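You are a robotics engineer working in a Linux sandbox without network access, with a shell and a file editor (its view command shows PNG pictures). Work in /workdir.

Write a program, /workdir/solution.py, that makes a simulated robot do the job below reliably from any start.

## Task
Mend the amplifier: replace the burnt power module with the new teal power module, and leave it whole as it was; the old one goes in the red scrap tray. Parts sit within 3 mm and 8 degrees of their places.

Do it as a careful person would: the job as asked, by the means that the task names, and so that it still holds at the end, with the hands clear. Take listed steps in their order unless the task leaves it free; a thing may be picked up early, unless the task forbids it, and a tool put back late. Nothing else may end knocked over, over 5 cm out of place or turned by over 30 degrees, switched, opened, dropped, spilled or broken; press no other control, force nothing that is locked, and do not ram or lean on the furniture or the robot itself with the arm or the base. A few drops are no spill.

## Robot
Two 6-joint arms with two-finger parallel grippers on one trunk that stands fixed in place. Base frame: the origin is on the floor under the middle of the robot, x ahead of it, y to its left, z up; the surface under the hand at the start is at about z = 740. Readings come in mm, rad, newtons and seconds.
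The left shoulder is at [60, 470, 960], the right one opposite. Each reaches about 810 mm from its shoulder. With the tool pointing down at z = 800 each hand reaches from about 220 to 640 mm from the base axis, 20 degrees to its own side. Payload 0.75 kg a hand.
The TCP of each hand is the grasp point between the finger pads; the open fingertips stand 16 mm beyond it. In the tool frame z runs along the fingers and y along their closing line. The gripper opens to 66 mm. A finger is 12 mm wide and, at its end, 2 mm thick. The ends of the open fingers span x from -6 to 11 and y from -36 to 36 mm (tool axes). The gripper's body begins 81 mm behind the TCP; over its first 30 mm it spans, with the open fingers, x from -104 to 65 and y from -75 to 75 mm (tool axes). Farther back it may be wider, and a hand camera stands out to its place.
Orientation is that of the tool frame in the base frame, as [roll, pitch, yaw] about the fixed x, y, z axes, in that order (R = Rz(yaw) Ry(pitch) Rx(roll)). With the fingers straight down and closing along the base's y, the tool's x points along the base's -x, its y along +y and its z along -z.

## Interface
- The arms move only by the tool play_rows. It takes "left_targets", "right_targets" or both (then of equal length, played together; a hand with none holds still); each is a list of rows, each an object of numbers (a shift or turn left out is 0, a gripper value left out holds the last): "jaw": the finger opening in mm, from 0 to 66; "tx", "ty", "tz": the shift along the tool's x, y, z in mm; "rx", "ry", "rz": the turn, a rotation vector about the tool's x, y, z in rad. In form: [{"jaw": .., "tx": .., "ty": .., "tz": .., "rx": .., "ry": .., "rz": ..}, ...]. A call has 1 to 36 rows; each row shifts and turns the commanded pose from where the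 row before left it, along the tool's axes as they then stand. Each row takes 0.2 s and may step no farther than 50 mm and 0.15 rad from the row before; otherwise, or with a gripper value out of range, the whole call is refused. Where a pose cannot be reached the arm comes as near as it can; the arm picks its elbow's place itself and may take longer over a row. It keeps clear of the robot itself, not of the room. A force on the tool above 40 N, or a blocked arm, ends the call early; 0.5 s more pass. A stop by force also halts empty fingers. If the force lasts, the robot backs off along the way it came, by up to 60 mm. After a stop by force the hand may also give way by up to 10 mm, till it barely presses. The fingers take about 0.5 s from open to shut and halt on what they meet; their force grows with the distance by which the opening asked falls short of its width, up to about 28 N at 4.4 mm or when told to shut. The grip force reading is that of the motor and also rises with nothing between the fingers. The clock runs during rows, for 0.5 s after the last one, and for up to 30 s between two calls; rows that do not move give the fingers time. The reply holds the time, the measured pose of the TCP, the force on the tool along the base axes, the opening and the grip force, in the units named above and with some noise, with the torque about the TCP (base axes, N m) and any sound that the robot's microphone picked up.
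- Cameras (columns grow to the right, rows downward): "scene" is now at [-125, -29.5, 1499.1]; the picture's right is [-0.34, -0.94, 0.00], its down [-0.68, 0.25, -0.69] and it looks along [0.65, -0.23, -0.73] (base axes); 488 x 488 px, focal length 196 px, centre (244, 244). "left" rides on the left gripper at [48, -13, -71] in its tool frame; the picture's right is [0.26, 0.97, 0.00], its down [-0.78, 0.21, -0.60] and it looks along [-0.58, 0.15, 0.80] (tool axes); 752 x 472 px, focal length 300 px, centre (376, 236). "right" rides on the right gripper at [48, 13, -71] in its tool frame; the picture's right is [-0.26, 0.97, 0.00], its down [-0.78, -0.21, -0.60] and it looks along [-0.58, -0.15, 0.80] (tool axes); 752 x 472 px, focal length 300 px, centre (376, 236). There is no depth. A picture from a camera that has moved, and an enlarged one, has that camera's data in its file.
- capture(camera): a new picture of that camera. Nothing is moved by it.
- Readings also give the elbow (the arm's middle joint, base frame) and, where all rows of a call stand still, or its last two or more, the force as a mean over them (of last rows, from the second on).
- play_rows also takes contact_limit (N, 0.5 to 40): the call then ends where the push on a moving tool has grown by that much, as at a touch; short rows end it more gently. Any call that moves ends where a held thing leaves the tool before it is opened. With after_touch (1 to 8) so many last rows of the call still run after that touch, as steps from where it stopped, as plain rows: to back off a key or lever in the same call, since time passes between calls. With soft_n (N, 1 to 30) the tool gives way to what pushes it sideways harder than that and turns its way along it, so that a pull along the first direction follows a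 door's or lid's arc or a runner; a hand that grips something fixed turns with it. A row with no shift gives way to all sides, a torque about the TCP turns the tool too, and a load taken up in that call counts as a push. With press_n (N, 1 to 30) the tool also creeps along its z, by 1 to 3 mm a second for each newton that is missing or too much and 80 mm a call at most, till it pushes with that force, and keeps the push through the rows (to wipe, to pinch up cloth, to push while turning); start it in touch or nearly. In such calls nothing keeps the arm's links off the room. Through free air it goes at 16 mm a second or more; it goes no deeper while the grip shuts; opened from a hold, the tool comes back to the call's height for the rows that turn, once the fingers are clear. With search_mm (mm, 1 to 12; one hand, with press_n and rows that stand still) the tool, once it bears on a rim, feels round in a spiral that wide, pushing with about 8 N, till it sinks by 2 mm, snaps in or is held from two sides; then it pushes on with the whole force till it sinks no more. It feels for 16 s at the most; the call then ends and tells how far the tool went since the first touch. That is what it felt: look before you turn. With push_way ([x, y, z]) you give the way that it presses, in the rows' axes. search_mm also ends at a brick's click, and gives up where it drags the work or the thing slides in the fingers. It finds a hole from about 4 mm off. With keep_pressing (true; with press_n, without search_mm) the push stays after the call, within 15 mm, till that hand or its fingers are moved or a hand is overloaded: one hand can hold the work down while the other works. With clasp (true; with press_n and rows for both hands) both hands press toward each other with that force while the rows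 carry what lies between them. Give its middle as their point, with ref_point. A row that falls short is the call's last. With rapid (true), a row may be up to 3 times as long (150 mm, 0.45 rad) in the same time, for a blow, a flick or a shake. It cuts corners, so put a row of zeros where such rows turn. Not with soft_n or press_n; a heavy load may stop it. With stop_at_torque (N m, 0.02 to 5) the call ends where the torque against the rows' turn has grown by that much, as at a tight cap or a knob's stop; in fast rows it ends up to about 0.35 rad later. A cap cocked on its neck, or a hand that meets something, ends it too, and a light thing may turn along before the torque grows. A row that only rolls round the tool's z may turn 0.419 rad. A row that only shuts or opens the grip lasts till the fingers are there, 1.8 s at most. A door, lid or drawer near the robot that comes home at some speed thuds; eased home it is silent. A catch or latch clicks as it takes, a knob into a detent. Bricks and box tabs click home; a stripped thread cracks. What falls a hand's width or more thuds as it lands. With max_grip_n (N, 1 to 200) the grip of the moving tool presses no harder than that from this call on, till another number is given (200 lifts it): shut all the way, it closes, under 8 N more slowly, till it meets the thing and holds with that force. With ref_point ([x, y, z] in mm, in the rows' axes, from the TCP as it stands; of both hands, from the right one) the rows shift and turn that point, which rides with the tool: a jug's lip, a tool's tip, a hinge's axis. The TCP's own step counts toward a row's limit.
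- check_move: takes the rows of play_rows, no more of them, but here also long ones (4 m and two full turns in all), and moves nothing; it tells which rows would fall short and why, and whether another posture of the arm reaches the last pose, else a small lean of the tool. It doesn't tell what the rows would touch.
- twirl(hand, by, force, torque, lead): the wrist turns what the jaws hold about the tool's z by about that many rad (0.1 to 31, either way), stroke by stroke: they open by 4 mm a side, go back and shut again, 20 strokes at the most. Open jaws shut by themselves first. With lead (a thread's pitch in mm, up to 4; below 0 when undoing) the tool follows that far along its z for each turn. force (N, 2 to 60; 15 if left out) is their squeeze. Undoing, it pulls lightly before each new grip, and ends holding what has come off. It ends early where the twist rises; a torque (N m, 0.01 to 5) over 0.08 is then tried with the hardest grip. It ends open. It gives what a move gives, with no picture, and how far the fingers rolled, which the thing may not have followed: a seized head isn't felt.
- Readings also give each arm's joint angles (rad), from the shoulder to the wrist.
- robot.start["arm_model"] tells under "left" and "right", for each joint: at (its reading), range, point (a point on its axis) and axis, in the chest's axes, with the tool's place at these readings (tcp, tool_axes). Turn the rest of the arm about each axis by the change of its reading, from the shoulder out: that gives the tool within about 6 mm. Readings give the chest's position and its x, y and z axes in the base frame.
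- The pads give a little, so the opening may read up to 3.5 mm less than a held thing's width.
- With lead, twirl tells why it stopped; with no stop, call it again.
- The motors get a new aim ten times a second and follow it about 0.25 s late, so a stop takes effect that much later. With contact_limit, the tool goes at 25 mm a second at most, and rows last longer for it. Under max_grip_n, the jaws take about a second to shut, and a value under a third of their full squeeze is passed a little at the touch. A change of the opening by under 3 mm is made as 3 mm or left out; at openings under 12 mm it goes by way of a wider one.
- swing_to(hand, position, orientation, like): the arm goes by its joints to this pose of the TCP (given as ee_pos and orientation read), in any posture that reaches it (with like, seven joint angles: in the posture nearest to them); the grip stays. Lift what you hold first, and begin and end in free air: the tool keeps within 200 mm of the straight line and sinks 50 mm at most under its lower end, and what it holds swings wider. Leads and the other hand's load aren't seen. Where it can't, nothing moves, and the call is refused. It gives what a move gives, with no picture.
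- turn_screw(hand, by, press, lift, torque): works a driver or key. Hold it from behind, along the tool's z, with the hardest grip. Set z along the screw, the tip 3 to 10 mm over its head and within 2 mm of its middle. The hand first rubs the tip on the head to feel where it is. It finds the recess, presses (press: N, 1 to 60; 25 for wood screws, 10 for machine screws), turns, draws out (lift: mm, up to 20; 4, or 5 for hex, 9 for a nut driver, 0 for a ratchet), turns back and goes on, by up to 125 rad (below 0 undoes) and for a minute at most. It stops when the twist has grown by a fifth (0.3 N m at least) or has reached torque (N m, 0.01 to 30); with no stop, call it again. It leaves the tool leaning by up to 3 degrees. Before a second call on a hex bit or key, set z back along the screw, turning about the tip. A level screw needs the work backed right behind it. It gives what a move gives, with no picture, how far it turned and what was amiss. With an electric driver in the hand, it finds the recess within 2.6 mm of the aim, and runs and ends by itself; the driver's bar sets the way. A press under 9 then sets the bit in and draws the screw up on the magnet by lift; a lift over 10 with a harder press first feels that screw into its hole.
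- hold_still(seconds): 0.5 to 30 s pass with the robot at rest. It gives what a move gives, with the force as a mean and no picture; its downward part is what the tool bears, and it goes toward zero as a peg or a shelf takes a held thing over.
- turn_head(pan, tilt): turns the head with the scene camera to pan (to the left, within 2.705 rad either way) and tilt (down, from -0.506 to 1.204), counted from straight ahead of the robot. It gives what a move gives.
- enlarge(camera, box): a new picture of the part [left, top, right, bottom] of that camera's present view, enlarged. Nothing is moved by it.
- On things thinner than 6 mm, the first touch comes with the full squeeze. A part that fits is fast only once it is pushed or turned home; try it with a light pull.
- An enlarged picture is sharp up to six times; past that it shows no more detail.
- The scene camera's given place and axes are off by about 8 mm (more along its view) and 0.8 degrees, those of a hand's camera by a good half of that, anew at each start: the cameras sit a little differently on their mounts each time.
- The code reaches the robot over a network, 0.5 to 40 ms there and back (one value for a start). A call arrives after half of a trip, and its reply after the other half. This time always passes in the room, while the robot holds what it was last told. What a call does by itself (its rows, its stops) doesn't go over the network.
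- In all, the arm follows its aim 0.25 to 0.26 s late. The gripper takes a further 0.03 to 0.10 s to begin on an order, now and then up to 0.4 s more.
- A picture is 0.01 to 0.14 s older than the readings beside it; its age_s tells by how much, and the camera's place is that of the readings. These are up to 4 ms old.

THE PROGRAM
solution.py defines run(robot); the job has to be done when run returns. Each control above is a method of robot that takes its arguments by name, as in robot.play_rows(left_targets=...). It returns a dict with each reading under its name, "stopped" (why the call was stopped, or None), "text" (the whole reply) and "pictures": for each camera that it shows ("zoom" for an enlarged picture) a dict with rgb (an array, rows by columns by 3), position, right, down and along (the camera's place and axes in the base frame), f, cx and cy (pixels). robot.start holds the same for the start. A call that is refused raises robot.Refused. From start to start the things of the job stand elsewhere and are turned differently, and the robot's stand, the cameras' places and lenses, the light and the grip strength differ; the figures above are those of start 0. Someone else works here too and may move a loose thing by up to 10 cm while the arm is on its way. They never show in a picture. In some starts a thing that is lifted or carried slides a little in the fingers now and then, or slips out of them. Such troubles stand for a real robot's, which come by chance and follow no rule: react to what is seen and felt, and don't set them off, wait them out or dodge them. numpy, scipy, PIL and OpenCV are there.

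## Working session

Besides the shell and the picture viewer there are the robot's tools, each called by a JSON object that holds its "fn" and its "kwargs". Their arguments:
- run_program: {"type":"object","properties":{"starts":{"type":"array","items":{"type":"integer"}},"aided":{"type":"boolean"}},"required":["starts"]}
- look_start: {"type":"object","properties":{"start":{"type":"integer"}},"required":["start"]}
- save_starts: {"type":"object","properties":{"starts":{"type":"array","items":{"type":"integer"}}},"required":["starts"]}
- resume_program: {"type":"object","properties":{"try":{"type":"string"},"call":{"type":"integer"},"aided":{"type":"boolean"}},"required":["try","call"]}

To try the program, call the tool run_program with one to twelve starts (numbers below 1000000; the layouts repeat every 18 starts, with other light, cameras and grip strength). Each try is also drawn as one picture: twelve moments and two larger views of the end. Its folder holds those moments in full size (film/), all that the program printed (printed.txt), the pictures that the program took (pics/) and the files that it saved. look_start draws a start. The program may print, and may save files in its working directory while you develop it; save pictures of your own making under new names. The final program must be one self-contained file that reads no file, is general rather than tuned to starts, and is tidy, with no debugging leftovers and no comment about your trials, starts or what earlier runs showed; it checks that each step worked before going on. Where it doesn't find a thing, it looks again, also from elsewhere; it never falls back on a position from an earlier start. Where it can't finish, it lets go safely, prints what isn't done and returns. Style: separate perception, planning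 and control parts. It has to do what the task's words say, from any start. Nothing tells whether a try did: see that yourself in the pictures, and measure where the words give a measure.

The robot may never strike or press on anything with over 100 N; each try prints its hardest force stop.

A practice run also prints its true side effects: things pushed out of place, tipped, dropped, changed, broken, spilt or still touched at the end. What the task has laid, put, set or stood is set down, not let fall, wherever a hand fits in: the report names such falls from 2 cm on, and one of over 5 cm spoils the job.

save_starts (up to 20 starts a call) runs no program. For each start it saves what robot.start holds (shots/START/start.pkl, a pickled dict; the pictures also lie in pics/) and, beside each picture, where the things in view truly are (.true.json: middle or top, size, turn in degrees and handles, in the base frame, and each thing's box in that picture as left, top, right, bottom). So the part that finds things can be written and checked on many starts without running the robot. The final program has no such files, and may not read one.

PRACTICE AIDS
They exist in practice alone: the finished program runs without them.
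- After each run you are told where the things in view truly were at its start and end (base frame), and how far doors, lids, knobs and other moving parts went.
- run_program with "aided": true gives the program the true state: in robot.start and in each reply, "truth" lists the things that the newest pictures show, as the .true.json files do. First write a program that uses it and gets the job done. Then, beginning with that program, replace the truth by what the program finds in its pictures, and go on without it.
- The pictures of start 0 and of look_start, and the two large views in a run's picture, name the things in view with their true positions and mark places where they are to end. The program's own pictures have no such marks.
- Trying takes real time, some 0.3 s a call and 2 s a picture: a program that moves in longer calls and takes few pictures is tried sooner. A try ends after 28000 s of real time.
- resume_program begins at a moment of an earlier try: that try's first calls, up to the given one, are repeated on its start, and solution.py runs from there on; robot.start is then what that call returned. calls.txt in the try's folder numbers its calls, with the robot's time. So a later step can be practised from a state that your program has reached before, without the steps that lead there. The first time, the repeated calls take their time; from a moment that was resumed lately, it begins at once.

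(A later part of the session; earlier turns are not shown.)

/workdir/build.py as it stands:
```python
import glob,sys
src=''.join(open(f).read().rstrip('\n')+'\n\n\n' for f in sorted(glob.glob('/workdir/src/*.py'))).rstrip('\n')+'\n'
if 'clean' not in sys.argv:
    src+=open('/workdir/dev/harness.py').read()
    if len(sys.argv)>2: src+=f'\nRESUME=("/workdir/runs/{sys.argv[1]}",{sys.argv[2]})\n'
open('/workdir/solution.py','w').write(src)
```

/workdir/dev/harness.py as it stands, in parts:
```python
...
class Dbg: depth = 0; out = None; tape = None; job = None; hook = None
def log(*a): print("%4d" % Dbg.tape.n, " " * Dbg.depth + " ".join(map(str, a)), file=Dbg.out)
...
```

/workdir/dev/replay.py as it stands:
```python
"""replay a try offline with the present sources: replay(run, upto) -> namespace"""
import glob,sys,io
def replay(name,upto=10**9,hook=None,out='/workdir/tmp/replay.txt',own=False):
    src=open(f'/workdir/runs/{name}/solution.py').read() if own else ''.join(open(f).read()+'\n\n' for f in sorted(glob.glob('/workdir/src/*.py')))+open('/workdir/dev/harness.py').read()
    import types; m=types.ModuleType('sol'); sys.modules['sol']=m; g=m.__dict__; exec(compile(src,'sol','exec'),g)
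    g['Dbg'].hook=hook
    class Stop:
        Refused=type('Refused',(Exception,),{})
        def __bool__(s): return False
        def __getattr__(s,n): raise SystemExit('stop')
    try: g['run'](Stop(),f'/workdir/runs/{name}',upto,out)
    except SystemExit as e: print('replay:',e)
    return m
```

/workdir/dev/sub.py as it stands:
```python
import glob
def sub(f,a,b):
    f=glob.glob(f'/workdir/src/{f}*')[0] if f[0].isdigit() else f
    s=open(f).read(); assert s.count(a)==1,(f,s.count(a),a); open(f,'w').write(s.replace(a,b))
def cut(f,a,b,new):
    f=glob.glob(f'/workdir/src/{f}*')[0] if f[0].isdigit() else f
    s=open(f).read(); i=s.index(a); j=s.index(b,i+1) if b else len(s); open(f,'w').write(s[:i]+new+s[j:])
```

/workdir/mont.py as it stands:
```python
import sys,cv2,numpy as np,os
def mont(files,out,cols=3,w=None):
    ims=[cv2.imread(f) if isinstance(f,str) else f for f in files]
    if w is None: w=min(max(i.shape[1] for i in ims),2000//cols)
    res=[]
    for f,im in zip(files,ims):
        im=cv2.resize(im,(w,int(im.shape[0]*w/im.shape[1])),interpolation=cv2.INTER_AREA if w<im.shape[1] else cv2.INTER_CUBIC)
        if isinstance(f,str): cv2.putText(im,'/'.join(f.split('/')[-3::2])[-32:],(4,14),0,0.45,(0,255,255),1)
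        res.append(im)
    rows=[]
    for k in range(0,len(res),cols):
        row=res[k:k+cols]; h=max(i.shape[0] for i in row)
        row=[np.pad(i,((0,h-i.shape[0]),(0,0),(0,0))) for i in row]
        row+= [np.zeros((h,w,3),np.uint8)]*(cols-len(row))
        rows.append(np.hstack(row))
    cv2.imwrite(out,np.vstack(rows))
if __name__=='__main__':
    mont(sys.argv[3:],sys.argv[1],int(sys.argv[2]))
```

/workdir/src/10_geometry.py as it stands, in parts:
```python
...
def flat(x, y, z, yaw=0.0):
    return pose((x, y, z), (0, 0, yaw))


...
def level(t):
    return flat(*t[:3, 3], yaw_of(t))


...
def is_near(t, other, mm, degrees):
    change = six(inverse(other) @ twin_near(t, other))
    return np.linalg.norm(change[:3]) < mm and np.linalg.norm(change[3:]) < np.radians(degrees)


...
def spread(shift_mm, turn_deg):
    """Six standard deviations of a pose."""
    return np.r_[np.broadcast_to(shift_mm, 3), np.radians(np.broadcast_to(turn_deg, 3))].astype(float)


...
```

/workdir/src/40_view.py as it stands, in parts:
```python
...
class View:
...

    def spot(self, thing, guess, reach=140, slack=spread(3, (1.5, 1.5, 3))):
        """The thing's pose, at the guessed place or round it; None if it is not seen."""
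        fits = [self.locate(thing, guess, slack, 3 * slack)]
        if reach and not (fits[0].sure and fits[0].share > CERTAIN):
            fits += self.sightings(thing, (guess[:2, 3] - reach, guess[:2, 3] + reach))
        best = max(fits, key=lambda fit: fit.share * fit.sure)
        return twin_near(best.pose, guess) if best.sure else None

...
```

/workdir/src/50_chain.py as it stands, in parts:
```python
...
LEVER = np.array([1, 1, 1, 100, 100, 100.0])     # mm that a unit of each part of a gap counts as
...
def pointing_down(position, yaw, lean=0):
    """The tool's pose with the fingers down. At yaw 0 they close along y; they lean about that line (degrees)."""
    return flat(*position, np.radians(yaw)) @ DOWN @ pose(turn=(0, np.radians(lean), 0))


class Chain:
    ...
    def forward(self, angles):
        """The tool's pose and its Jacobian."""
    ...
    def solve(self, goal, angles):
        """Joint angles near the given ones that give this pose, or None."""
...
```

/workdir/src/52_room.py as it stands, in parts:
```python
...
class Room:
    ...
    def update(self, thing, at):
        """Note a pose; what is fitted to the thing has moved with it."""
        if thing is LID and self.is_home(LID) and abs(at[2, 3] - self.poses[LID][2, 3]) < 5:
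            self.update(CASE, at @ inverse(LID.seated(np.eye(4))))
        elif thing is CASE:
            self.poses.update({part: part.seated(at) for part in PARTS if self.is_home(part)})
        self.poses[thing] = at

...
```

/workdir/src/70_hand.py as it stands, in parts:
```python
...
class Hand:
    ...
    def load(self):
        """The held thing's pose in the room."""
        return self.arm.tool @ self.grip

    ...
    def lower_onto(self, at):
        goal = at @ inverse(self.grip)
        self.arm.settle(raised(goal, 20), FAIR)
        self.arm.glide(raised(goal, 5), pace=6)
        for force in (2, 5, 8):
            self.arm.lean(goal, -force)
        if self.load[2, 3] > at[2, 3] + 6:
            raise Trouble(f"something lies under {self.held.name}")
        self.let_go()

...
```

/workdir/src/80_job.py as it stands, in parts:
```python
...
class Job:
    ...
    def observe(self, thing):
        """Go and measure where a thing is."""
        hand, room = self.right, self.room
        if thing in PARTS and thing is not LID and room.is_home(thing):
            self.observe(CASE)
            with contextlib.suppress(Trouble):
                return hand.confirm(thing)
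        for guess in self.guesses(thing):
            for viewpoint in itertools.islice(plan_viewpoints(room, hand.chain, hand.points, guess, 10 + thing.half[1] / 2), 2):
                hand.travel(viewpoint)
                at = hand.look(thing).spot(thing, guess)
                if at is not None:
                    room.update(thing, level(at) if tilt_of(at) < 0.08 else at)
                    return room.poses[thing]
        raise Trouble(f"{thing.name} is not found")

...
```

```bash
cd /workdir; awk '$1>=66' runs/022_start4/log.txt | grep -v -E 'r glide|r jaws|let_go|back_off|l jaws' | sed -E 's/ F \[[^]]*\] w [0-9.]+//; s/ +/ /g' | cut -c1-125
```

```text
 66 grip 0.0 0.1 1.1 0.2 -0.1 -0.1 load [397.1 -54.8 822.1 y0.6 t0.3] true(406 -60 832 y0 t0)
 66 park
 69 grip 0.1 -0.0 1.1 0.1 -0.2 -0.1 load [459.9 -469.4 765.5 y-0.0 t0.2] true(464 -474 773 y-1 t0)
 69 lower_onto [460.0 -470.0 740.0 y0.0 t0.0]
 70 r settle [459.2 -466.4 778.3 y90.1 t0.4] miss 0.8 -0.7 0.6 -0.2 -0.2 -0.0 True
 72 r lean -2 [461.0 -467.4 761.1 y90.1 t0.1] miss -1.0 0.2 -2.2 -0.2 0.3 -0.1 pop
 73 r lean -5 [461.2 -467.5 760.8 y90.1 t0.2] miss -1.2 0.4 -1.9 -0.0 0.4 -0.1 pop
 74 r lean -8 [461.1 -467.4 760.8 y90.1 t0.3] miss -1.1 0.3 -1.9 0.2 0.4 -0.1 pop
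 77 set_aside heat sink
 77 observe heat sink
 79 spot heat sink [461.1 -469.6 743.1 y0.1 t0.7] (0.99, 462) 1 true(465 -475 750 y-1 t0)
 79 persist put the burnt module in the scrap tray
 79 scrap
 79 prepare_brace
 80 calibrate_camera
 81 l glide [330.4 300.5 899.3 y-0.2 t0.2] miss -0.4 -0.5 0.7 -0.2 0.1 0.2
 81 calibrate_camera
 85 calibrate_joints amplifier [395.5 -25.2 800.2 y0.8 t0.0]
 86 l glide [375.0 76.9 897.5 y-68.7 t0.7] miss -0.9 -2.4 2.7 -0.5 -0.4 -0.5
 87 spot amplifier [406.3 -25.9 796.3 y-0.8 t1.6] (0.94, 267) 1 true(399 -30 770 y0 t0)
 87 offsets [ 0.0 -0.1 -0.2 1.6 -0.4 -0.0] [403.0 -33.3 800.2 y-0.4 t0.0] miss 0.0
 88 l glide [403.1 15.7 859.9 y-90.4 t0.1] miss 0.2 1.0 0.3 0.0 0.1 0.1
 89 spot amplifier [403.7 -33.4 800.0 y-0.6 t0.2] (1.0, 257) 1 true(399 -30 770 y0 t0)
 89 offsets [-0.0 0.1 -0.5 1.4 -0.2 0.4] [404.7 -33.3 800.2 y-0.1 t0.0] miss 0.3
 90 l glide [354.1 -12.8 875.8 y-10.4 t0.2] miss 0.6 -0.4 4.4 -0.2 -0.1 0.3
 91 spot amplifier [404.9 -32.5 799.2 y-0.2 t0.1] (1.0, 263) 1 true(399 -30 770 y0 t0)
 91 offsets [-0.0 -0.0 -0.4 1.4 -0.3 0.4] [404.7 -32.8 800.2 y-0.1 t0.0] miss 0.6
 92 l glide [324.6 26.6 881.3 y-29.9 t19.9] miss 0.3 0.8 -1.1 0.3 -0.4 -0.2
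 93 spot amplifier [405.4 -31.1 799.0 y-0.2 t0.3] (0.97, 223) 1 true(399 -30 770 y0 t0)
 93 offsets [-0.0 0.2 -0.8 1.4 -0.1 0.3] [405.7 -33.3 800.2 y-0.2 t0.0] miss 1.1
 94 l glide [331.4 72.6 855.9 y-29.9 t52.0] miss 0.6 3.8 -3.3 0.5 -0.3 0.0
 95 observe burnt module
 95 observe amplifier
 97 spot amplifier [395.9 -24.9 800.1 y0.7 t0.2] (0.96, 263) 1 true(399 -30 770 y0 t0)
 98 spot burnt module [396.2 -53.5 773.5 y0.8 t0.3] (1.0, 108) 1 true(405 -58 762 y0 t0)
 98 pick burnt module
 98 close_on burnt module
 98 grasp[0.0 2.8 3.0 y90.0 t0.0] w32 o46 True
 101 spot burnt module [396.3 -53.5 773.1 y0.8 t0.2] (1.0, 108) 1 true(405 -58 762 y0 t0)
 104 r settle [396.6 -51.0 811.2 y90.7 t0.6] miss -0.3 0.2 -0.1 0.5 -0.4 0.1 True
 106 r settle [396.6 -51.0 777.1 y90.9 t0.4] miss -0.4 0.3 -1.0 -0.4 0.1 -0.2 True
 107 spot burnt module [396.8 -54.2 772.9 y0.7 t0.6] (1.0, 108) 1 true(405 -58 762 y0 t0)
 107 r settle [396.6 -51.0 777.1 y90.9 t0.4] miss 0.2 -0.3 -1.1 -0.4 0.1 -0.2 True
 108 brace
 109 l glide [355.4 10.4 827.4 y-30.2 t52.2] miss 1.3 -4.0 0.2 0.0 0.2 -0.0
 110 l settle [356.7 6.7 827.5 y-30.1 t52.2] miss 0.1 -0.3 0.1 0.0 0.2 -0.1 True
 111 l glide [356.4 5.5 812.2 y-30.5 t52.0] miss 0.3 0.9 0.4 -0.0 0.0 0.3
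 112 l lean -2 [356.7 4.9 810.3 y-30.4 t52.3] miss 0.1 1.5 -2.7 0.3 0.2 0.3
 113 l lean -6 [356.8 4.9 810.2 y-30.4 t52.2] miss -0.1 1.5 -2.7 0.1 0.2 0.2
 114 l lean -10 [357.1 4.7 810.1 y-30.0 t52.3] miss -0.4 1.7 -2.6 0.3 0.2 -0.1
 114 unplug 30
 115 r lean 2 [396.6 -51.1 777.1 y91.1 t0.3] miss 0.1 -0.1 -0.2 0.1 0.1 -0.0
 116 r lean 4 [396.7 -51.1 777.1 y91.1 t0.3] miss 0.0 -0.1 -0.2 0.1 0.1 -0.0
 117 r lean 6 [396.6 -51.2 777.5 y91.1 t0.3] miss 0.1 0.0 -0.6 0.1 0.1 -0.0
 118 r lean 8 [397.0 -51.0 777.8 y91.1 t0.3] miss -0.3 -0.2 -0.9 0.1 0.1 -0.0
 119 r lean 10 [397.0 -51.0 778.1 y91.2 t0.3] miss -0.3 -0.2 -1.2 0.2 0.1 -0.1
 120 r lean 12 [396.8 -50.8 778.9 y91.2 t0.3] miss -0.1 -0.4 -2.0 0.1 0.1 -0.1
 121 r lean 14 [397.6 -50.2 779.9 y91.2 t0.5] miss -0.9 -0.9 -3.0 -0.1 -0.0 -0.1
 122 r lean 16 [398.3 -49.9 780.4 y91.2 t0.7] miss -1.6 -1.3 -3.6 -0.2 0.3 -0.1
 123 r lean 18 [402.1 -44.1 799.7 y91.2 t2.9] miss -5.4 -7.1 -22.8 -2.0 1.6 -0.2 pop
 123 end_brace
 125 l glide [333.1 73.5 856.7 y-30.1 t52.3] miss -1.2 3.0 -4.1 0.3 0.2 0.0
 126 l glide [277.2 302.2 995.9 y0.2 t0.6] miss 2.8 -2.2 4.1 -0.4 -0.4 -0.2
 126 lift T[396.7 -51.2 776.9 y91.1 t0.4]
 128 grip -0.1 -0.3 -1.1 -1.1 -0.8 -0.4 load [394.7 -55.6 839.1 y0.8 t1.3] true(403 -60 828 y0 t0)
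 128 observe scrap tray
 130 spot scrap tray [468.3 -290.4 764.3 y0.9 t0.5] (1.0, 75) 1 true(475 -300 753 y0 t0)
 132 grip -0.1 -0.4 -1.0 -1.3 -0.6 -0.3 load [468.0 -291.0 807.2 y1.0 t0.5] true(473 -296 795 y0 t1)
 133 spot scrap tray [469.0 -292.0 765.0 y0.7 t0.8] (1.0, 70) 1 true(475 -300 753 y0 t0)
 133 lower_onto [468.3 -290.4 762.6 y0.9 t0.0]
 137 r settle [468.0 -287.9 785.6 y91.2 t1.6] miss 0.4 0.6 1.1 -0.1 -0.2 -0.0 True
 139 r lean -2 [470.6 -286.9 770.6 y91.4 t1.3] miss -2.2 -0.4 -3.9 -0.0 0.5 -0.2 pop
 140 r lean -5 [470.8 -286.7 770.5 y91.5 t1.4] miss -2.4 -0.6 -3.8 -0.1 0.6 -0.3 pop
 141 r lean -8 [470.9 -286.6 770.4 y91.4 t1.4] miss -2.5 -0.7 -3.7 -0.1 0.6 -0.2 pop
 144 scrap
 144 observe burnt module
 146 spot burnt module [471.7 -289.2 767.0 y1.4 t1.0] (1.0, 108) 1 true(477 -294 754 y1 t0)
 146 end_brace
 146 look_round burnt module
 147 spot scrap tray [468.5 -290.4 763.8 y0.8 t0.3] (1.0, 75) 1 true(475 -300 753 y0 t0)
 148 spot carrier [327.4 -240.1 752.2 y1.2 t0.7] (1.0, 29) 1 true(335 -245 746 y0 t0)
 148 persist fit the new module
 148 fit new module
 148 observe new module
 150 spot new module [280.7 -153.2 760.9 y45.9 t0.9] (0.99, 164) 1 true(288 -157 750 y45 t0)
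 150 look_round new module
 151 spot amplifier [397.0 -19.4 806.9 y-2.3 t6.3] (0.72, 163) 2 true(401 -29 770 y1 t0)
 152 spot carrier [329.6 -241.2 753.3 y0.9 t0.3] (1.0, 35) 1 true(335 -245 746 y0 t0)
 152 pick new module
 152 close_on new module
 152 grasp[-0.0 -2.8 3.0 y-90.0 t0.0] w32 o46 True
 155 spot new module [281.6 -154.0 760.5 y45.7 t0.1] (1.0, 131) 1 true(288 -157 750 y45 t0)
 156 r settle [283.0 -155.4 797.6 y-44.4 t0.1] miss 0.6 -0.5 0.9 -0.0 -0.1 0.1 True
 161 r settle [283.2 -156.3 762.3 y-44.2 t0.5] miss 0.4 0.4 1.2 0.4 -0.2 -0.1 True
 162 spot new module [281.9 -154.0 760.6 y45.6 t0.3] (0.98, 131) 1 true(288 -157 750 y45 t0)
 163 r settle [283.6 -155.8 762.3 y-44.5 t0.3] miss 0.3 -0.2 1.3 0.3 -0.2 0.1 True
 164 lift T[284.2 -155.0 761.7 y-44.5 t0.1]
 166 grip -0.1 -0.4 1.5 -0.2 -0.6 0.1 load [281.3 -155.4 846.8 y45.5 t0.3] true(289 -159 836 y45 t1)
 166 seat new module
 166 observe amplifier
 168 spot amplifier [397.2 -23.7 800.5 y2.1 t0.3] (0.98, 237) 1 true(401 -29 770 y1 t0)
 170 r settle [399.1 -47.9 804.5 y92.0 t0.8] miss -1.0 -1.4 -2.0 -0.1 0.2 0.1 True
 171 grip -0.0 -0.3 1.7 -0.2 -0.6 0.0 load [399.2 -50.4 803.2 y-178.0 t0.2] true(408 -55 792 y1 t0)
 172 spot amplifier [398.1 -24.1 800.3 y2.0 t0.1] (0.97, 145) 1 true(401 -29 770 y1 t0)
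 177 r settle [398.9 -49.7 786.8 y92.3 t0.6] miss 0.0 0.2 0.3 0.1 -0.1 -0.3 True
 178 grip -0.0 -0.3 1.7 -0.2 -0.4 -0.0 load [399.0 -52.2 785.6 y-177.7 t0.2] true(407 -56 775 y2 t0)
 179 spot amplifier [398.0 -24.5 800.1 y2.1 t0.2] (1.0, 130) 1 true(401 -29 770 y1 t0)
 179 r settle [398.9 -49.7 786.8 y92.3 t0.6] miss -0.0 -0.3 -0.9 0.2 0.2 -0.2 True
 179 push_home [399.0 -52.5 772.7 y-177.9 t0.0]
 180 r lean -1 [398.7 -48.1 786.2 y92.3 t0.4] miss 0.2 -1.9 -2.3 -0.2 0.0 -0.2
 181 r lean -4 [397.4 -50.0 781.1 y92.2 t0.3] miss 1.5 -0.0 2.0 0.2 -0.4 -0.1
 182 r lean -4 [397.6 -49.9 781.0 y92.2 t0.3] miss 1.2 -0.1 -2.9 0.1 -0.4 -0.1
 183 r lean -7 [397.8 -49.8 780.9 y92.2 t0.3] miss 1.0 -0.2 -2.9 0.1 -0.2 -0.1
 184 r lean -10 [398.9 -50.3 779.0 y92.2 t0.2] miss -0.1 0.4 -1.1 0.1 -0.4 -0.1
 185 r lean -10 [398.7 -50.5 778.0 y92.2 t0.2] miss 0.1 0.6 -2.0 0.1 -0.4 -0.1
 186 r lean -10 [398.7 -50.5 777.7 y92.2 t0.2] miss 0.1 0.6 -2.7 0.1 -0.4 -0.1
 187 r lean -13 [399.1 -50.3 776.9 y92.2 t0.2] miss -0.2 0.3 -2.2 0.0 -0.4 -0.1
 188 r lean -13 [399.1 -50.4 776.8 y92.2 t0.2] miss -0.2 0.4 -2.8 -0.0 -0.2 -0.1
 189 r lean -16 [398.8 -50.5 773.9 y92.2 t0.3] miss 0.1 0.5 0.1 0.1 -0.2 -0.1 snap
 192 fit new module
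 192 observe new module
 192 observe amplifier
 194 spot amplifier [396.7 -23.9 800.6 y1.8 t0.2] (0.96, 257) 1 true(400 -29 770 y1 t0)
 195 spot new module [397.9 -52.2 773.5 y2.3 t0.4] (0.93, 131) 1 true(407 -57 762 y2 t1)
 195 persist refit the heat sink
 195 fit heat sink
 195 observe heat sink
 197 spot heat sink [460.9 -469.3 743.1 y0.1 t0.7] (0.99, 462) 1 true(465 -475 750 y-1 t0)
 197 pick heat sink
 197 close_on heat sink
 197 grasp[0.0 2.8 20.0 y90.0 t0.0] w40 o54 True
 200 spot heat sink [461.0 -469.8 742.3 y0.1 t0.6] (1.0, 462) 1 true(465 -475 750 y-1 t0)
 201 r settle [461.0 -467.1 796.6 y90.1 t0.1] miss -0.0 0.2 0.6 -0.0 -0.1 -0.0 True
 204 r settle [460.8 -466.5 760.9 y90.0 t0.2] miss 0.2 -0.5 1.3 0.1 -0.2 0.1 True
 205 spot heat sink [461.0 -470.2 742.3 y0.0 t0.5] (0.95, 458) 1 true(465 -475 750 y-1 t0)
 208 r settle [460.7 -467.4 760.6 y90.2 t0.5] miss 0.3 -0.0 1.7 -0.0 -0.5 -0.1 True
 209 lift T[460.6 -466.7 760.7 y90.2 t0.6]
 211 grip 0.1 0.2 1.6 0.6 -0.8 -0.1 load [459.1 -468.6 821.0 y0.2 t0.8] true(463 -474 828 y-1 t0)
 211 seat heat sink
 211 observe amplifier
 213 spot amplifier [396.8 -24.0 800.5 y1.8 t0.3] (0.92, 196) 1 true(400 -29 770 y1 t0)
 215 r settle [398.1 -48.9 822.1 y91.8 t1.2] miss -0.4 -0.3 -0.9 0.1 -0.1 0.1 True
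 216 grip 0.1 0.1 1.8 0.4 -0.8 -0.1 load [398.1 -51.8 803.9 y1.7 t0.3] true(406 -56 814 y1 t1)
 217 spot amplifier [397.3 -24.6 800.2 y1.8 t0.2] (0.99, 174) 1 true(400 -29 770 y1 t0)
 226 r settle [398.5 -48.9 807.2 y91.9 t1.3] miss -0.3 -0.9 -1.4 0.1 -0.3 -0.0 False
 227 grip 0.1 0.1 1.8 0.4 -0.7 -0.0 load [398.4 -51.8 789.1 y1.9 t0.4] true(407 -56 799 y1 t1)
 228 spot amplifier [397.3 -24.7 800.1 y1.8 t0.2] (0.97, 161) 1 true(400 -29 770 y1 t0)
 231 r settle [398.4 -49.6 804.7 y91.8 t1.2] miss -0.1 -0.2 -0.0 0.2 -0.3 0.0 True
 231 push_home [398.2 -52.7 772.5 y1.8 t0.0]
 232 r lean -1 [397.8 -50.6 799.8 y91.8 t1.0] miss 0.4 0.8 1.8 0.1 -0.1 0.1
 233 r lean -1 [398.0 -49.9 798.2 y91.8 t0.7] miss 0.2 0.1 -1.4 -0.1 0.1 0.0
 234 r lean -1 [398.1 -50.0 797.8 y91.8 t0.7] miss 0.2 0.2 -2.6 -0.1 0.1 0.0
 235 r lean -4 [397.9 -50.1 794.1 y91.9 t0.8] miss 0.3 0.3 0.7 -0.1 0.0 -0.0
 236 r lean -4 [398.1 -50.4 791.7 y91.8 t0.8] miss 0.1 0.6 -0.6 -0.1 0.0 -0.0
 237 r lean -4 [398.1 -50.3 791.6 y91.9 t0.8] miss 0.1 0.5 -0.9 -0.1 0.0 -0.0
 238 r lean -7 [398.1 -50.3 791.5 y91.8 t0.7] miss 0.1 0.5 -0.8 0.0 0.2 0.1
 239 r lean -10 [398.2 -50.2 791.3 y91.8 t0.7] miss 0.0 0.4 -0.6 -0.0 0.2 0.1
 240 r lean -13 [398.1 -50.2 791.4 y91.8 t0.8] miss 0.1 0.4 -0.7 0.1 0.2 0.0
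 241 r lean -16 [398.5 -50.1 790.5 y91.8 t0.6] miss -0.3 0.3 0.2 -0.1 0.2 0.1 snap
 244 fit heat sink
 244 observe heat sink
 244 observe amplifier
 246 spot amplifier [396.6 -24.2 800.5 y1.7 t0.3] (0.96, 267) 1 true(400 -29 770 y1 t0)
 247 spot heat sink [397.5 -52.1 772.9 y1.7 t0.3] (1.0, 464) 1 true(406 -57 782 y1 t0)
 247 persist refit the lid
 247 fit lid
 247 gauge_case
 247 observe amplifier
 249 spot amplifier [396.3 -24.1 800.5 y1.8 t0.3] (0.97, 267) 1 true(400 -29 770 y1 t0)
 251 spot amplifier [397.0 -25.2 800.0 y1.9 t0.2] (1.0, 171) 1 true(400 -29 770 y1 t0)
 251 observe lid
 253 spot lid [320.6 -479.3 750.3 y-0.1 t0.6] (0.98, 449) 1 true(324 -484 756 y-1 t0)
 253 pick lid
 253 close_on lid
 253 grasp[0.0 2.8 20.0 y90.0 t0.0] w14 o28 True
 256 spot lid [320.3 -479.5 749.8 y-0.1 t0.3] (0.96, 249) 1 true(324 -484 756 y-1 t0)
 257 r settle [320.5 -477.2 804.9 y89.9 t0.2] miss -0.1 0.5 -0.1 -0.2 0.1 -0.0 True
 263 r settle [320.5 -476.6 768.1 y89.7 t0.3] miss -0.2 -0.1 1.7 0.0 -0.3 0.1 True
 264 spot lid [320.3 -480.0 749.5 y-0.1 t0.4] (0.95, 229) 1 true(324 -484 756 y-1 t0)
 265 r settle [320.8 -477.4 768.0 y89.7 t0.3] miss -0.5 0.3 1.5 0.0 -0.3 0.1 True
 266 lift T[321.0 -477.5 768.0 y89.8 t0.3]
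 268 grip 0.2 0.1 1.5 0.3 -0.7 0.0 load [321.6 -480.8 830.4 y0.1 t0.7] true(325 -485 837 y-1 t0)
 268 seat lid
 268 check_case_past_lid
 270 spot amplifier [396.0 -17.5 803.8 y0.2 t2.8] (1.0, 97) 1 true(400 -29 770 y1 t0)
 272 spot amplifier None (0.95, 41) 1 true(400 -29 770 y1 t0)
 274 spot amplifier None (0, 0) 1 true(400 -29 770 y1 t0)
 274 !! check_case_past_lid Trouble('the amplifier is no longer seen where it was')
 274 recover
 274 end_brace
 276 park
 279 grip 0.2 -0.0 1.6 0.3 -0.7 0.0 load [438.2 -491.3 771.4 y-90.2 t0.4] true(441 -496 778 y89 t1)
 279 lower_onto [440.0 -490.0 748.4 y-90.0 t0.0]
 280 r settle [442.8 -490.9 786.5 y-0.2 t0.8] miss 0.1 0.8 0.3 -0.1 0.2 0.2 True
 282 r lean -2 [443.2 -490.4 768.4 y-0.1 t0.8] miss -0.2 0.3 -1.6 -0.1 0.3 0.1 snap
 283 r lean -5 [443.2 -490.4 768.3 y-0.1 t0.4] miss -0.3 0.3 -1.5 0.3 0.3 0.1 snap
 284 r lean -8 [443.2 -490.4 768.3 y-0.1 t0.4] miss -0.3 0.3 -1.5 0.3 0.3 0.1 snap
 289 fit lid
 289 gauge_case
 289 observe amplifier
 291 spot amplifier [396.5 -24.2 800.5 y1.6 t0.2] (0.92, 219) 1 true(400 -29 770 y1 t0)
 293 spot amplifier [397.3 -25.1 800.0 y1.9 t0.2] (1.0, 145) 1 true(400 -29 770 y1 t0)
 293 observe lid
 295 spot lid [440.1 -488.8 750.8 y-90.1 t0.4] (1.0, 257) 1 true(443 -494 756 y89 t0)
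 295 pick lid
 295 close_on lid
 295 grasp[0.0 2.8 20.0 y90.0 t0.0] w14 o28 True
 298 spot lid [440.5 -489.7 750.2 y-90.2 t0.3] (0.9, 239) 1 true(443 -494 756 y89 t0)
 299 r settle [443.5 -489.3 803.7 y-0.3 t0.1] miss -0.2 -0.4 1.5 0.1 0.0 0.1 True
 302 r settle [443.6 -489.9 770.0 y-0.1 t0.2] miss -0.3 0.2 0.2 0.2 -0.0 -0.1 True
 303 spot lid [440.5 -490.1 750.1 y-90.1 t0.5] (0.85, 232) 1 true(443 -494 756 y89 t0)
 303 r settle [443.6 -489.9 770.0 y-0.1 t0.2] miss -0.4 -0.2 0.1 0.2 -0.0 0.0 True
 304 lift T[443.2 -490.0 769.7 y-0.1 t0.2]
 306 grip -0.2 -0.2 0.3 0.6 0.5 -0.0 load [437.4 -490.0 827.7 y-90.1 t0.2] true(441 -495 833 y89 t0)
 306 seat lid
 306 check_case_past_lid
 308 spot amplifier [396.1 -18.4 801.6 y0.7 t2.0] (1.0, 97) 1 true(400 -29 770 y1 t0)
 310 r settle [396.7 -22.3 847.6 y91.9 t1.1] miss 0.4 0.4 0.1 0.2 0.1 0.0 True
 311 grip -0.1 -0.2 0.3 0.7 0.4 -0.0 load [396.9 -25.6 827.9 y1.9 t0.3] true(406 -30 836 y1 t0)
 315 r settle [397.3 -21.9 831.1 y91.8 t1.1] miss -0.1 0.0 1.7 0.4 -0.2 0.0 True
 316 grip -0.1 -0.2 0.3 0.7 0.4 -0.0 load [397.3 -25.3 811.4 y1.8 t0.5] true(406 -29 820 y1 t1)
 316 r settle [397.3 -21.9 831.1 y91.8 t1.1] miss -0.1 0.0 0.7 0.4 -0.2 0.0 True
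 316 push_home [397.3 -25.1 802.0 y1.9 t0.0]
 317 r lean -1 [398.0 -21.3 827.6 y91.9 t0.9] miss -0.9 -0.6 0.5 0.2 -0.1 -0.1
 318 r lean -1 [398.2 -20.9 826.2 y91.9 t0.8] miss -1.0 -1.0 -1.6 -0.1 0.0 -0.1
 319 r lean -1 [397.7 -20.9 825.2 y92.0 t0.8] miss -0.5 -1.0 -2.0 0.0 -0.1 -0.2
 320 r lean -1 [397.7 -20.8 824.9 y92.0 t0.9] miss -0.5 -1.1 -2.7 0.0 0.1 -0.2
 321 r lean -4 [397.7 -21.4 822.5 y91.9 t0.7] miss -0.5 -0.5 -0.6 -0.1 0.1 -0.0
 322 r lean -4 [397.7 -21.4 822.5 y91.9 t0.6] miss -0.5 -0.5 -0.8 -0.2 0.0 -0.0
 323 r lean -7 [397.7 -21.4 822.4 y91.9 t0.6] miss -0.5 -0.5 -0.7 -0.2 0.0 -0.0
 324 r lean -10 [396.9 -21.6 821.2 y91.9 t0.7] miss 0.3 -0.3 0.5 -0.1 -0.1 -0.0 snap
 327 fit lid
 327 observe lid
 329 spot lid [396.4 -24.4 802.3 y1.7 t0.2] (1.0, 369) 1 true(406 -29 810 y1 t0)
 329 persist draw the hands back
 329 withdraw
 329 recover
 329 end_brace
 332 cpu 30.28523952
```

```bash
cd /workdir; grep -m1 lower_onto runs/022_start4/log.txt; PYTHONPATH=$PYTHONPATH:dev python3 - <<'E'
from sub import *
sub('40','''reach=140, slack=spread(3, (1.5, 1.5, 3))):
        """The thing's pose, at the guessed place or round it; None if it is not seen."""
''','''reach=140, slack=None):
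        """The thing's pose, at the guessed place or round it; None if it is not seen."""
        if slack is None:
            slack = spread(3, (1.5, 1.5, 3)) if thing.seat else spread((3, 3, 0.7), (0.25, 0.25, 3))
''')
sub('80','''                if at is not None:
                    self.room.update(other, level(at))''','''                if at is not None and not is_near(at, was, 10, 5):
                    self.room.update(other, level(at))''')
sub('70','at[2, 3] + 6','at[2, 3] + 9')
E
python3 build.py
```

```text
  36    lower_onto [320.0 -480.0 748.4 y0.0 t0.0]
```

{"fn": "run_program", "kwargs": {"starts": [0,1,3,7,9,13], "aided": true}}

```text
start 0: the program ran to its end; ended at 215 s after 184 calls; force stops 0; side effects: none; picture: runs/023_start0/film.png
truly, at the start (base frame, mm): teal power module middle [321.0, -119.0, 750.0], turned 3.0 degrees; amplifier lid middle [455.0, -30.0, 810.0], turned -90.0 degrees; red scrap tray top [525.0, -300.0, 744.0], turned -90.0 degrees; amplifier middle [449.0, -30.0, 770.0], turned -90.0 degrees; module carrier middle [385.0, -245.0, 746.0], turned -90.0 degrees; red scrap tray middle [525.0, -300.0, 753.0], turned -90.0 degrees
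truly, at the end (base frame, mm): teal power module middle [321.0, -119.0, 750.0], turned 3.0 degrees; heat sink middle [505.0, -476.0, 750.0], turned -91.0 degrees; amplifier lid middle [360.0, -425.0, 756.0], turned 89.0 degrees; burnt power module middle [456.0, -57.0, 762.0], turned -90.0 degrees; red scrap tray top [525.0, -300.0, 744.0], turned -90.0 degrees; amplifier middle [450.0, -29.0, 770.0], turned -90.0 degrees; module carrier middle [385.0, -245.0, 746.0], turned -90.0 degrees; red scrap tray middle [525.0, -300.0, 753.0], turned -90.0 degrees; leaflet middle [775.0, -50.0, 873.0], turned -106.0 degrees
put the burnt module in the scrap tray: the amplifier was not seen at one place from several sides
put the burnt module in the scrap tray: the amplifier was not seen at one place from several sides
put the burnt module in the scrap tray: the amplifier was not seen at one place from several sides
put the burnt module in the scrap tray: the amplifier was not seen at one place from several sides
put the burnt module in the scrap tray: the amplifier was not seen at one place from several sides
put the burnt module in the scrap tray: the amplifier was not seen at one place from several sides
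put the burnt module in the scrap tray: the amplifier was not seen at one place from several sides
put the burnt module in the scrap tray: the amplifier was not seen at one place from several sides
Not done: put the burnt module in the scrap tray; fit the new module; refit the heat sink; refit the lid

start 1: the program ran to its end; ended at 51 s after 51 calls; force stops 0; side effects: none; picture: runs/023_start1/film.png
truly, at the start (base frame, mm): teal power module middle [531.0, -175.0, 750.0], turned 20.0 degrees; amplifier lid middle [455.0, -30.0, 810.0], turned -90.0 degrees; red scrap tray top [525.0, -300.0, 744.0], turned -90.0 degrees; module carrier middle [385.0, -245.0, 746.0], turned -90.0 degrees; amplifier middle [449.0, -30.0, 770.0], turned -90.0 degrees; red scrap tray middle [525.0, -300.0, 753.0], turned -90.0 degrees
truly, at the end (base frame, mm): teal power module middle [531.0, -175.0, 750.0], turned 20.0 degrees; amplifier lid middle [455.0, -30.0, 810.0], turned -90.0 degrees; red scrap tray top [525.0, -300.0, 744.0], turned -90.0 degrees; module carrier middle [385.0, -245.0, 746.0], turned -90.0 degrees; red scrap tray middle [525.0, -300.0, 753.0], turned -90.0 degrees; amplifier middle [449.0, -30.0, 770.0], turned -90.0 degrees
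take off the lid: the fingers cannot get at the lid
take off the lid: the fingers cannot get at the lid
take off the lid: the fingers cannot get at the lid
take off the lid: the fingers cannot get at the lid
take off the lid: the fingers cannot get at the lid
take off the lid: the fingers cannot get at the lid
take off the lid: the fingers cannot get at the lid
take off the lid: the fingers cannot get at the lid
Not done: take off the lid; take off the heat sink; put the burnt module in the scrap tray; fit the new module; refit the heat sink; refit the lid

start 3: the program ran to its end; ended at 52 s after 51 calls; force stops 0; side effects: none; picture: runs/023_start3/film.png
truly, at the start (base frame, mm): teal power module middle [419.0, -162.0, 750.0], turned -146.0 degrees; amplifier lid middle [455.0, -30.0, 810.0], turned -90.0 degrees; red scrap tray top [525.0, -300.0, 744.0], turned -90.0 degrees; amplifier middle [449.0, -30.0, 770.0], turned -90.0 degrees; module carrier middle [385.0, -245.0, 746.0], turned -90.0 degrees; red scrap tray middle [525.0, -300.0, 753.0], turned -90.0 degrees; leaflet middle [750.0, -113.0, 873.0], turned -75.0 degrees
truly, at the end (base frame, mm): teal power module middle [419.0, -162.0, 750.0], turned -146.0 degrees; amplifier lid middle [455.0, -30.0, 810.0], turned -90.0 degrees; red scrap tray top [525.0, -300.0, 744.0], turned -90.0 degrees; module carrier middle [385.0, -245.0, 746.0], turned -90.0 degrees; red scrap tray middle [525.0, -300.0, 753.0], turned -90.0 degrees; amplifier middle [449.0, -30.0, 770.0], turned -90.0 degrees
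take off the lid: the fingers cannot get at the lid
take off the lid: the fingers cannot get at the lid
take off the lid: the fingers cannot get at the lid
take off the lid: the fingers cannot get at the lid
take off the lid: the fingers cannot get at the lid
take off the lid: the fingers cannot get at the lid
take off the lid: the fingers cannot get at the lid
take off the lid: the fingers cannot get at the lid
Not done: take off the lid; take off the heat sink; put the burnt module in the scrap tray; fit the new module; refit the heat sink; refit the lid

start 7: the program ran to its end; ended at 358 s after 326 calls; force stops 0; side effects: none; picture: runs/023_start7/film.png
truly, at the start (base frame, mm): teal power module middle [340.0, -178.0, 750.0], turned 98.0 degrees; amplifier lid middle [405.0, -30.0, 810.0], turned -90.0 degrees; red scrap tray top [475.0, -300.0, 744.0], turned -90.0 degrees; amplifier middle [399.0, -30.0, 770.0], turned -90.0 degrees; module carrier middle [290.0, -208.0, 746.0], turned -101.0 degrees; red scrap tray middle [475.0, -300.0, 753.0], turned -90.0 degrees; leaflet middle [646.0, -5.0, 873.0], turned -87.0 degrees
truly, at the end (base frame, mm): teal power module middle [406.0, -58.0, 762.0], turned -90.0 degrees; heat sink middle [406.0, -58.0, 782.0], turned -90.0 degrees; amplifier lid middle [406.0, -30.0, 810.0], turned -90.0 degrees; burnt power module middle [476.0, -295.0, 754.0], turned -90.0 degrees; red scrap tray top [475.0, -300.0, 744.0], turned -90.0 degrees; red scrap tray middle [475.0, -300.0, 753.0], turned -90.0 degrees; module carrier middle [290.0, -208.0, 746.0], turned -101.0 degrees; amplifier middle [400.0, -30.0, 770.0], turned -90.0 degrees
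The amplifier is mended.

start 9: the program ran to its end; ended at 131 s after 105 calls; force stops 0; side effects: amp sink is still touched; picture: runs/023_start9/film.png
truly, at the start (base frame, mm): teal power module middle [314.0, -347.0, 750.0], turned 61.0 degrees; amplifier lid middle [355.0, -30.0, 810.0], turned -90.0 degrees; red scrap tray top [425.0, -300.0, 744.0], turned -90.0 degrees; amplifier middle [349.0, -30.0, 770.0], turned -90.0 degrees; red scrap tray middle [425.0, -300.0, 753.0], turned -90.0 degrees; module carrier middle [285.0, -245.0, 746.0], turned -90.0 degrees; leaflet middle [611.0, 26.0, 873.0], turned -106.0 degrees
truly, at the end (base frame, mm): teal power module middle [314.0, -347.0, 750.0], turned 61.0 degrees; heat sink middle [354.0, -56.0, 848.0], turned -90.0 degrees; amplifier lid middle [355.0, -503.0, 756.0], turned 179.0 degrees; burnt power module middle [355.0, -58.0, 762.0], turned -90.0 degrees; red scrap tray top [425.0, -300.0, 744.0], turned -90.0 degrees; amplifier middle [349.0, -30.0, 770.0], turned -90.0 degrees; module carrier middle [285.0, -245.0, 746.0], turned -90.0 degrees; leaflet middle [611.0, 26.0, 873.0], turned -106.0 degrees; red scrap tray middle [425.0, -300.0, 753.0], turned -90.0 degrees
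take off the heat sink: there is no place within reach for the heat sink
take off the heat sink: there is no place within reach for the heat sink
take off the heat sink: there is no place within reach for the heat sink
take off the heat sink: there is no place within reach for the heat sink
take off the heat sink: there is no place within reach for the heat sink
take off the heat sink: there is no place within reach for the heat sink
take off the heat sink: there is no place within reach for the heat sink
take off the heat sink: there is no place within reach for the heat sink
draw the hands back: there is no place within reach for the heat sink
draw the hands back: there is no place within reach for the heat sink
draw the hands back: there is no place within reach for the heat sink
draw the hands back: there is no place within reach for the heat sink
draw the hands back: there is no place within reach for the heat sink
draw the hands back: there is no place within reach for the heat sink
draw the hands back: there is no place within reach for the heat sink
draw the hands back: there is no place within reach for the heat sink
Not done: take off the heat sink; put the burnt module in the scrap tray; fit the new module; refit the heat sink; refit the lid

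start 13: the program ran to its end; ended at 52 s after 51 calls; force stops 0; side effects: none; picture: runs/023_start13/film.png
truly, at the start (base frame, mm): teal power module middle [397.0, -172.0, 752.0], turned 54.0 degrees; amplifier lid middle [455.0, -30.0, 810.0], turned -90.0 degrees; red scrap tray top [525.0, -300.0, 744.0], turned -90.0 degrees; amplifier middle [449.0, -30.0, 770.0], turned -90.0 degrees; module carrier middle [362.0, -219.0, 746.0], turned -88.0 degrees; red scrap tray middle [525.0, -300.0, 753.0], turned -90.0 degrees; leaflet middle [756.0, -119.0, 873.0], turned -98.0 degrees
truly, at the end (base frame, mm): teal power module middle [397.0, -172.0, 752.0], turned 54.0 degrees; amplifier lid middle [455.0, -30.0, 810.0], turned -90.0 degrees; red scrap tray top [525.0, -300.0, 744.0], turned -90.0 degrees; module carrier middle [362.0, -219.0, 746.0], turned -88.0 degrees; red scrap tray middle [525.0, -300.0, 753.0], turned -90.0 degrees; amplifier middle [449.0, -30.0, 770.0], turned -90.0 degrees
take off the lid: the fingers cannot get at the lid
take off the lid: the fingers cannot get at the lid
take off the lid: the fingers cannot get at the lid
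take off the lid: the fingers cannot get at the lid
take off the lid: the fingers cannot get at the lid
take off the lid: the fingers cannot get at the lid
take off the lid: the fingers cannot get at the lid
take off the lid: the fingers cannot get at the lid
Not done: take off the lid; take off the heat sink; put the burnt module in the scrap tray; fit the new module; refit the heat sink; refit the lid
```

```bash
cd /workdir; cat > dev/L.sh <<'E'
#!/bin/bash
# L.sh run from to [grep -v pattern]
awk -v a=$2 -v b=$3 '$1>=a && $1<=b' /workdir/runs/$1/log.txt | grep -v -E "${4:-r glide|jaws|let_go|back_off}" | sed -E 's/ F \[[^]]*\] w [0-9.]+//; s/ +/ /g' | cut -c1-135
E
chmod +x dev/L.sh; dev/L.sh 023_start0 0 125 'jaws|let_go|back_off|lean|r glide' | head -75; dev/L.sh 023_start1 10 21 | tail -12
cat > dev/t23.py <<'E'
from replay import replay
import cv2,numpy as np
m=replay('023_start1',22); j=m.Dbg.job; c=j.right.chain
def sv(c,T):
    a=c.solve(T,c.at)
    return '  - ' if a is None else '%4.0f(%.0f)'%(np.linalg.svd(c.forward(a)[1]*m.LEVER[:,None],compute_uv=False).min(),np.degrees(a[2]))
lid=j.room.poses[m.LID]; print(lid[:3,3])
for y in (0,-15): print([sv(c,lid@m.pointing_down((0,y+2.8,z),90)) for z in (20,40,55,70,90,110)])
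c=j.left.chain
print([sv(c,m.flat(455,-30,800)@s) for s in m.LEFT_STATIONS+[m.BRACE,m.BRACE_WAIT]])
m=replay('023_start9',90); j=m.Dbg.job
cv2.imwrite('tmp/m.png',cv2.resize((j.head.bare*255).astype('u1')[::-1,::-1].copy(),None,fx=2,fy=2))
print({t.name:p[:3,3].round() for t,p in j.room.poses.items()})
E
PYTHONPATH=$PYTHONPATH:dev python3 dev/t23.py
```

```text
 0 persist find the amplifier
 0 get_ready
 2 l glide [281.9 298.0 1001.2 y0.1 t0.2] miss -1.9 2.0 -1.2 0.1 0.2 -0.1
 5 calibrate_camera
 6 calibrate_camera
 10 calibrate_joints lid [451.2 -19.8 802.0 y0.4 t0.0]
 12 spot lid [457.7 -21.9 804.5 y2.8 t1.3] (1.0, 357) 1 true(455 -30 810 y0 t0)
 12 offsets [ 0.0 -0.0 0.1 1.2 0.4 -0.0] [451.0 -21.0 802.0 y2.7 t0.0] miss 0.0
 14 spot lid [447.8 -23.2 801.5 y2.8 t0.3] (1.0, 350) 1 true(455 -30 810 y0 t0)
 14 offsets [ 0.0 0.1 -0.1 1.3 0.5 1.8] [450.3 -23.7 802.0 y0.9 t0.0] miss 0.3
 16 spot lid [449.5 -24.6 801.4 y1.0 t0.4] (0.93, 472) 1 true(455 -30 810 y0 t0)
 16 offsets [ 0.0 -0.2 0.3 1.5 0.4 2.1] [448.9 -24.9 802.0 y0.6 t0.0] miss 0.8
 18 spot lid [448.8 -24.5 802.2 y0.5 t0.2] (0.99, 450) 1 true(455 -30 810 y0 t0)
 18 offsets [ 0.0 -0.1 0.1 1.5 0.5 2.0] [448.8 -24.3 802.0 y0.7 t0.0] miss 1.0
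 18 persist take off the lid
 18 set_aside lid
 18 observe lid
 20 spot lid [448.8 -24.4 802.3 y0.6 t0.2] (1.0, 455) 1 true(455 -30 810 y0 t0)
 20 pick lid
 20 close_on lid
 20 grasp[-0.0 -2.8 20.0 y-90.0 t0.0] w14 o28 True
 23 spot lid [448.3 -24.8 802.1 y0.6 t0.3] (0.97, 246) 1 true(455 -30 810 y0 t0)
 23 r settle [449.1 -27.2 857.9 y-89.3 t0.2] miss -0.8 -0.4 -0.8 0.1 -0.2 -0.1 True
 28 r settle [448.0 -27.9 820.3 y-89.2 t0.1] miss 0.3 0.4 1.8 0.0 0.1 -0.2 True
 29 spot lid [448.5 -25.0 802.2 y0.7 t0.2] (0.9, 232) 1 true(455 -30 810 y0 t0)
 30 r settle [448.4 -28.1 820.3 y-89.2 t0.1] miss 0.1 0.4 1.9 -0.0 0.1 -0.2 True
 31 unplug 12
 32 lift T[448.6 -27.9 821.9 y-89.2 t0.2]
 34 grip 0.0 0.2 0.3 0.3 0.1 -0.1 load [448.6 -25.3 841.6 y0.7 t0.3] true(455 -30 850 y0 t0)
 34 park
 37 grip 0.0 -0.1 0.3 0.2 0.2 -0.0 load [365.4 -419.1 775.2 y180.0 t0.5] true(368 -424 784 y-1 t1)
 37 lower_onto [360.0 -420.0 748.4 y180.0 t0.0]
 38 r settle [361.1 -416.9 789.6 y90.0 t0.3] miss -1.0 -0.4 -1.4 -0.1 0.3 0.1 True
 45 set_aside lid
 45 observe lid
 47 spot lid [358.3 -421.4 747.7 y179.9 t0.5] (0.97, 377) 1 true(360 -425 756 y-1 t0)
 47 persist take off the heat sink
 47 set_aside heat sink
 47 observe heat sink
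 47 observe amplifier
 49 spot amplifier [448.7 -24.4 800.4 y0.6 t0.1] (0.94, 214) 1 true(449 -30 770 y0 t0)
 50 spot heat sink [448.9 -52.5 772.5 y0.6 t0.2] (1.0, 400) 1 true(455 -58 782 y0 t0)
 50 pick heat sink
 50 close_on heat sink
 50 grasp[0.0 2.8 20.0 y90.0 t0.0] w40 o54 True
 53 spot heat sink [448.8 -52.2 772.5 y0.7 t0.3] (0.99, 462) 1 true(455 -58 782 y0 t0)
 54 r settle [450.1 -48.0 827.9 y90.6 t0.3] miss -1.3 -1.4 -0.5 -0.1 0.3 0.0 True
 63 r settle [449.6 -49.4 791.7 y90.7 t0.0] miss -0.8 -0.0 0.8 -0.0 -0.0 -0.0 False
 64 spot heat sink [449.1 -52.0 772.5 y0.6 t0.4] (0.97, 458) 1 true(455 -58 782 y0 t0)
 64 r settle [449.6 -49.4 791.7 y90.7 t0.0] miss -0.5 0.1 0.8 -0.0 -0.0 -0.1 True
 65 unplug 12
 70 lift T[449.2 -49.6 791.7 y90.7 t0.0]
 72 grip 0.0 0.1 0.7 0.2 -0.1 -0.0 load [448.5 -53.2 817.8 y0.5 t0.2] true(454 -59 828 y0 t0)
 72 park
 75 grip 0.0 0.0 0.7 0.1 -0.1 -0.0 load [498.5 -468.2 766.8 y-0.1 t0.3] true(500 -474 777 y-1 t0)
 75 lower_onto [500.0 -470.0 740.0 y0.0 t0.0]
 78 r settle [499.1 -468.1 778.1 y90.0 t0.5] miss 1.0 0.9 1.2 -0.0 -0.4 0.0 True
 85 set_aside heat sink
 85 observe heat sink
 87 spot heat sink [503.2 -471.1 740.1 y-0.1 t0.3] (1.0, 462) 1 true(505 -476 750 y-1 t0)
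 87 persist put the burnt module in the scrap tray
 87 scrap
 87 prepare_brace
 88 calibrate_camera
 89 l glide [328.8 300.5 900.3 y-0.1 t0.1] miss 1.2 -0.5 -0.3 -0.1 -0.1 0.1
 89 calibrate_camera
 93 calibrate_joints amplifier [448.7 -24.4 800.4 y0.6 t0.0]
 94 l glide [428.4 77.5 898.6 y-69.4 t0.4] miss -0.7 -2.1 1.8 -0.2 -0.3 -0.0
 95 spot amplifier [453.6 -29.3 796.3 y-2.9 t2.1] (1.0, 276) 1 true(450 -29 770 y0 t0)
 95 offsets [ 0.0 -0.1 -0.1 2.1 -0.0 -0.0] [447.1 -37.2 800.4 y-2.6 t0.0] miss 0.0
 96 l glide [370.6 24.9 883.0 y-32.6 t20.2] miss -0.8 1.4 -2.6 0.3 0.0 0.1
 97 spot amplifier [448.8 -38.4 801.9 y-2.2 t0.9] (0.91, 232) 2 true(450 -29 770 y0 t0)
 97 offsets [ 0.0 -0.4 0.6 2.2 -0.7 1.2] [448.6 -36.9 800.4 y-1.2 t0.0] miss 0.8
 97 !! calibrate_joints Trouble('the amplifier was not seen at one place from several sides')
 97 recover
 16 offsets [-0.0 0.1 -0.6 -0.3 -2.3 2.6] [466.4 -29.5 802.0 y-0.1 t0.0] miss 0.6
 18 spot lid [466.1 -29.4 801.9 y-0.1 t0.1] (1.0, 416) 1 true(455 -30 810 y0 t0)
 18 offsets [-0.0 0.0 -0.5 -0.3 -2.4 2.6] [466.0 -29.6 802.0 y-0.0 t0.0] miss 0.7
 18 persist take off the lid
 18 set_aside lid
 18 observe lid
 20 spot lid [465.7 -29.3 801.8 y-0.0 t0.1] (1.0, 456) 1 true(455 -30 810 y0 t0)
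 20 pick lid
 20 close_on lid
 20 !! plan_grasp Trouble('the fingers cannot get at the lid')
 20 recover
 20 end_brace
take off the lid: the fingers cannot get at the lid
replay: stop
[465.7 -29.3 801.8]
['   8(19)', '  - ', '  - ', '  - ', '  - ', '  - ']
['  20(35)', '  19(32)', '  17(30)', '  14(26)', '   7(18)', '  - ']
['  34(53)', '  - ', '  10(22)', '  44(83)', '  18(99)', '  18(118)']
take off the heat sink: there is no place within reach for the heat sink
take off the heat sink: there is no place within reach for the heat sink
take off the heat sink: there is no place within reach for the heat sink
take off the heat sink: there is no place within reach for the heat sink
take off the heat sink: there is no place within reach for the heat sink
take off the heat sink: there is no place within reach for the heat sink
take off the heat sink: there is no place within reach for the heat sink
take off the heat sink: there is no place within reach for the heat sink
draw the hands back: there is no place within reach for the heat sink
draw the hands back: there is no place within reach for the heat sink
draw the hands back: there is no place within reach for the heat sink
replay: stop
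{'the amplifier': array([344.0, -27.0, 800.0]), 'the burnt module': array([344.0, -55.0, 773.0]), 'the scrap tray': array([ 413.0, -303.0,  766.0]), 'the new module': array([ 298.0, -347.0,  760.0]), 'the carrier': array([ 271.0, -244.0,  752.0]), 'the lid': array([ 348.0, -500.0,  748.0])}
```

```bash
cd /workdir; cat > dev/tp.py <<'E'
import pickle,cv2,numpy as np
from mont import mont
def tape(run): return pickle.load(open(f'/workdir/runs/{run}/tape.pkl','rb'))
def pic(t,n):
    v=list(t[n][2]['pictures'].values())[0]; im=cv2.imdecode(v['png'],1)[:,:,::-1].copy(); cv2.putText(im,str(n),(5,22),0,.8,(0,255,255),2); return im
def pics(t): return [n for n,r in enumerate(t) if n and r[2].get('pictures')]
def scenes(t): return [n for n in pics(t) if t[n][1]['camera']=='scene']
if __name__=='__main__':
    import sys; t=tape(sys.argv[1]); mont([pic(t,int(n)) for n in sys.argv[3:]],'/workdir/tmp/m.png',int(sys.argv[2]),min(752,1500//int(sys.argv[2])))
E
PYTHONPATH=$PYTHONPATH:dev:. python3 - <<'E'
from tp import *
t=tape('023_start9'); s=scenes(t)
mont([pic(t,s[0]),pic(t,s[2]),cv2.imread('tmp/m.png')],'tmp/m.png',3,500)
E
```

```text
(no output)
```

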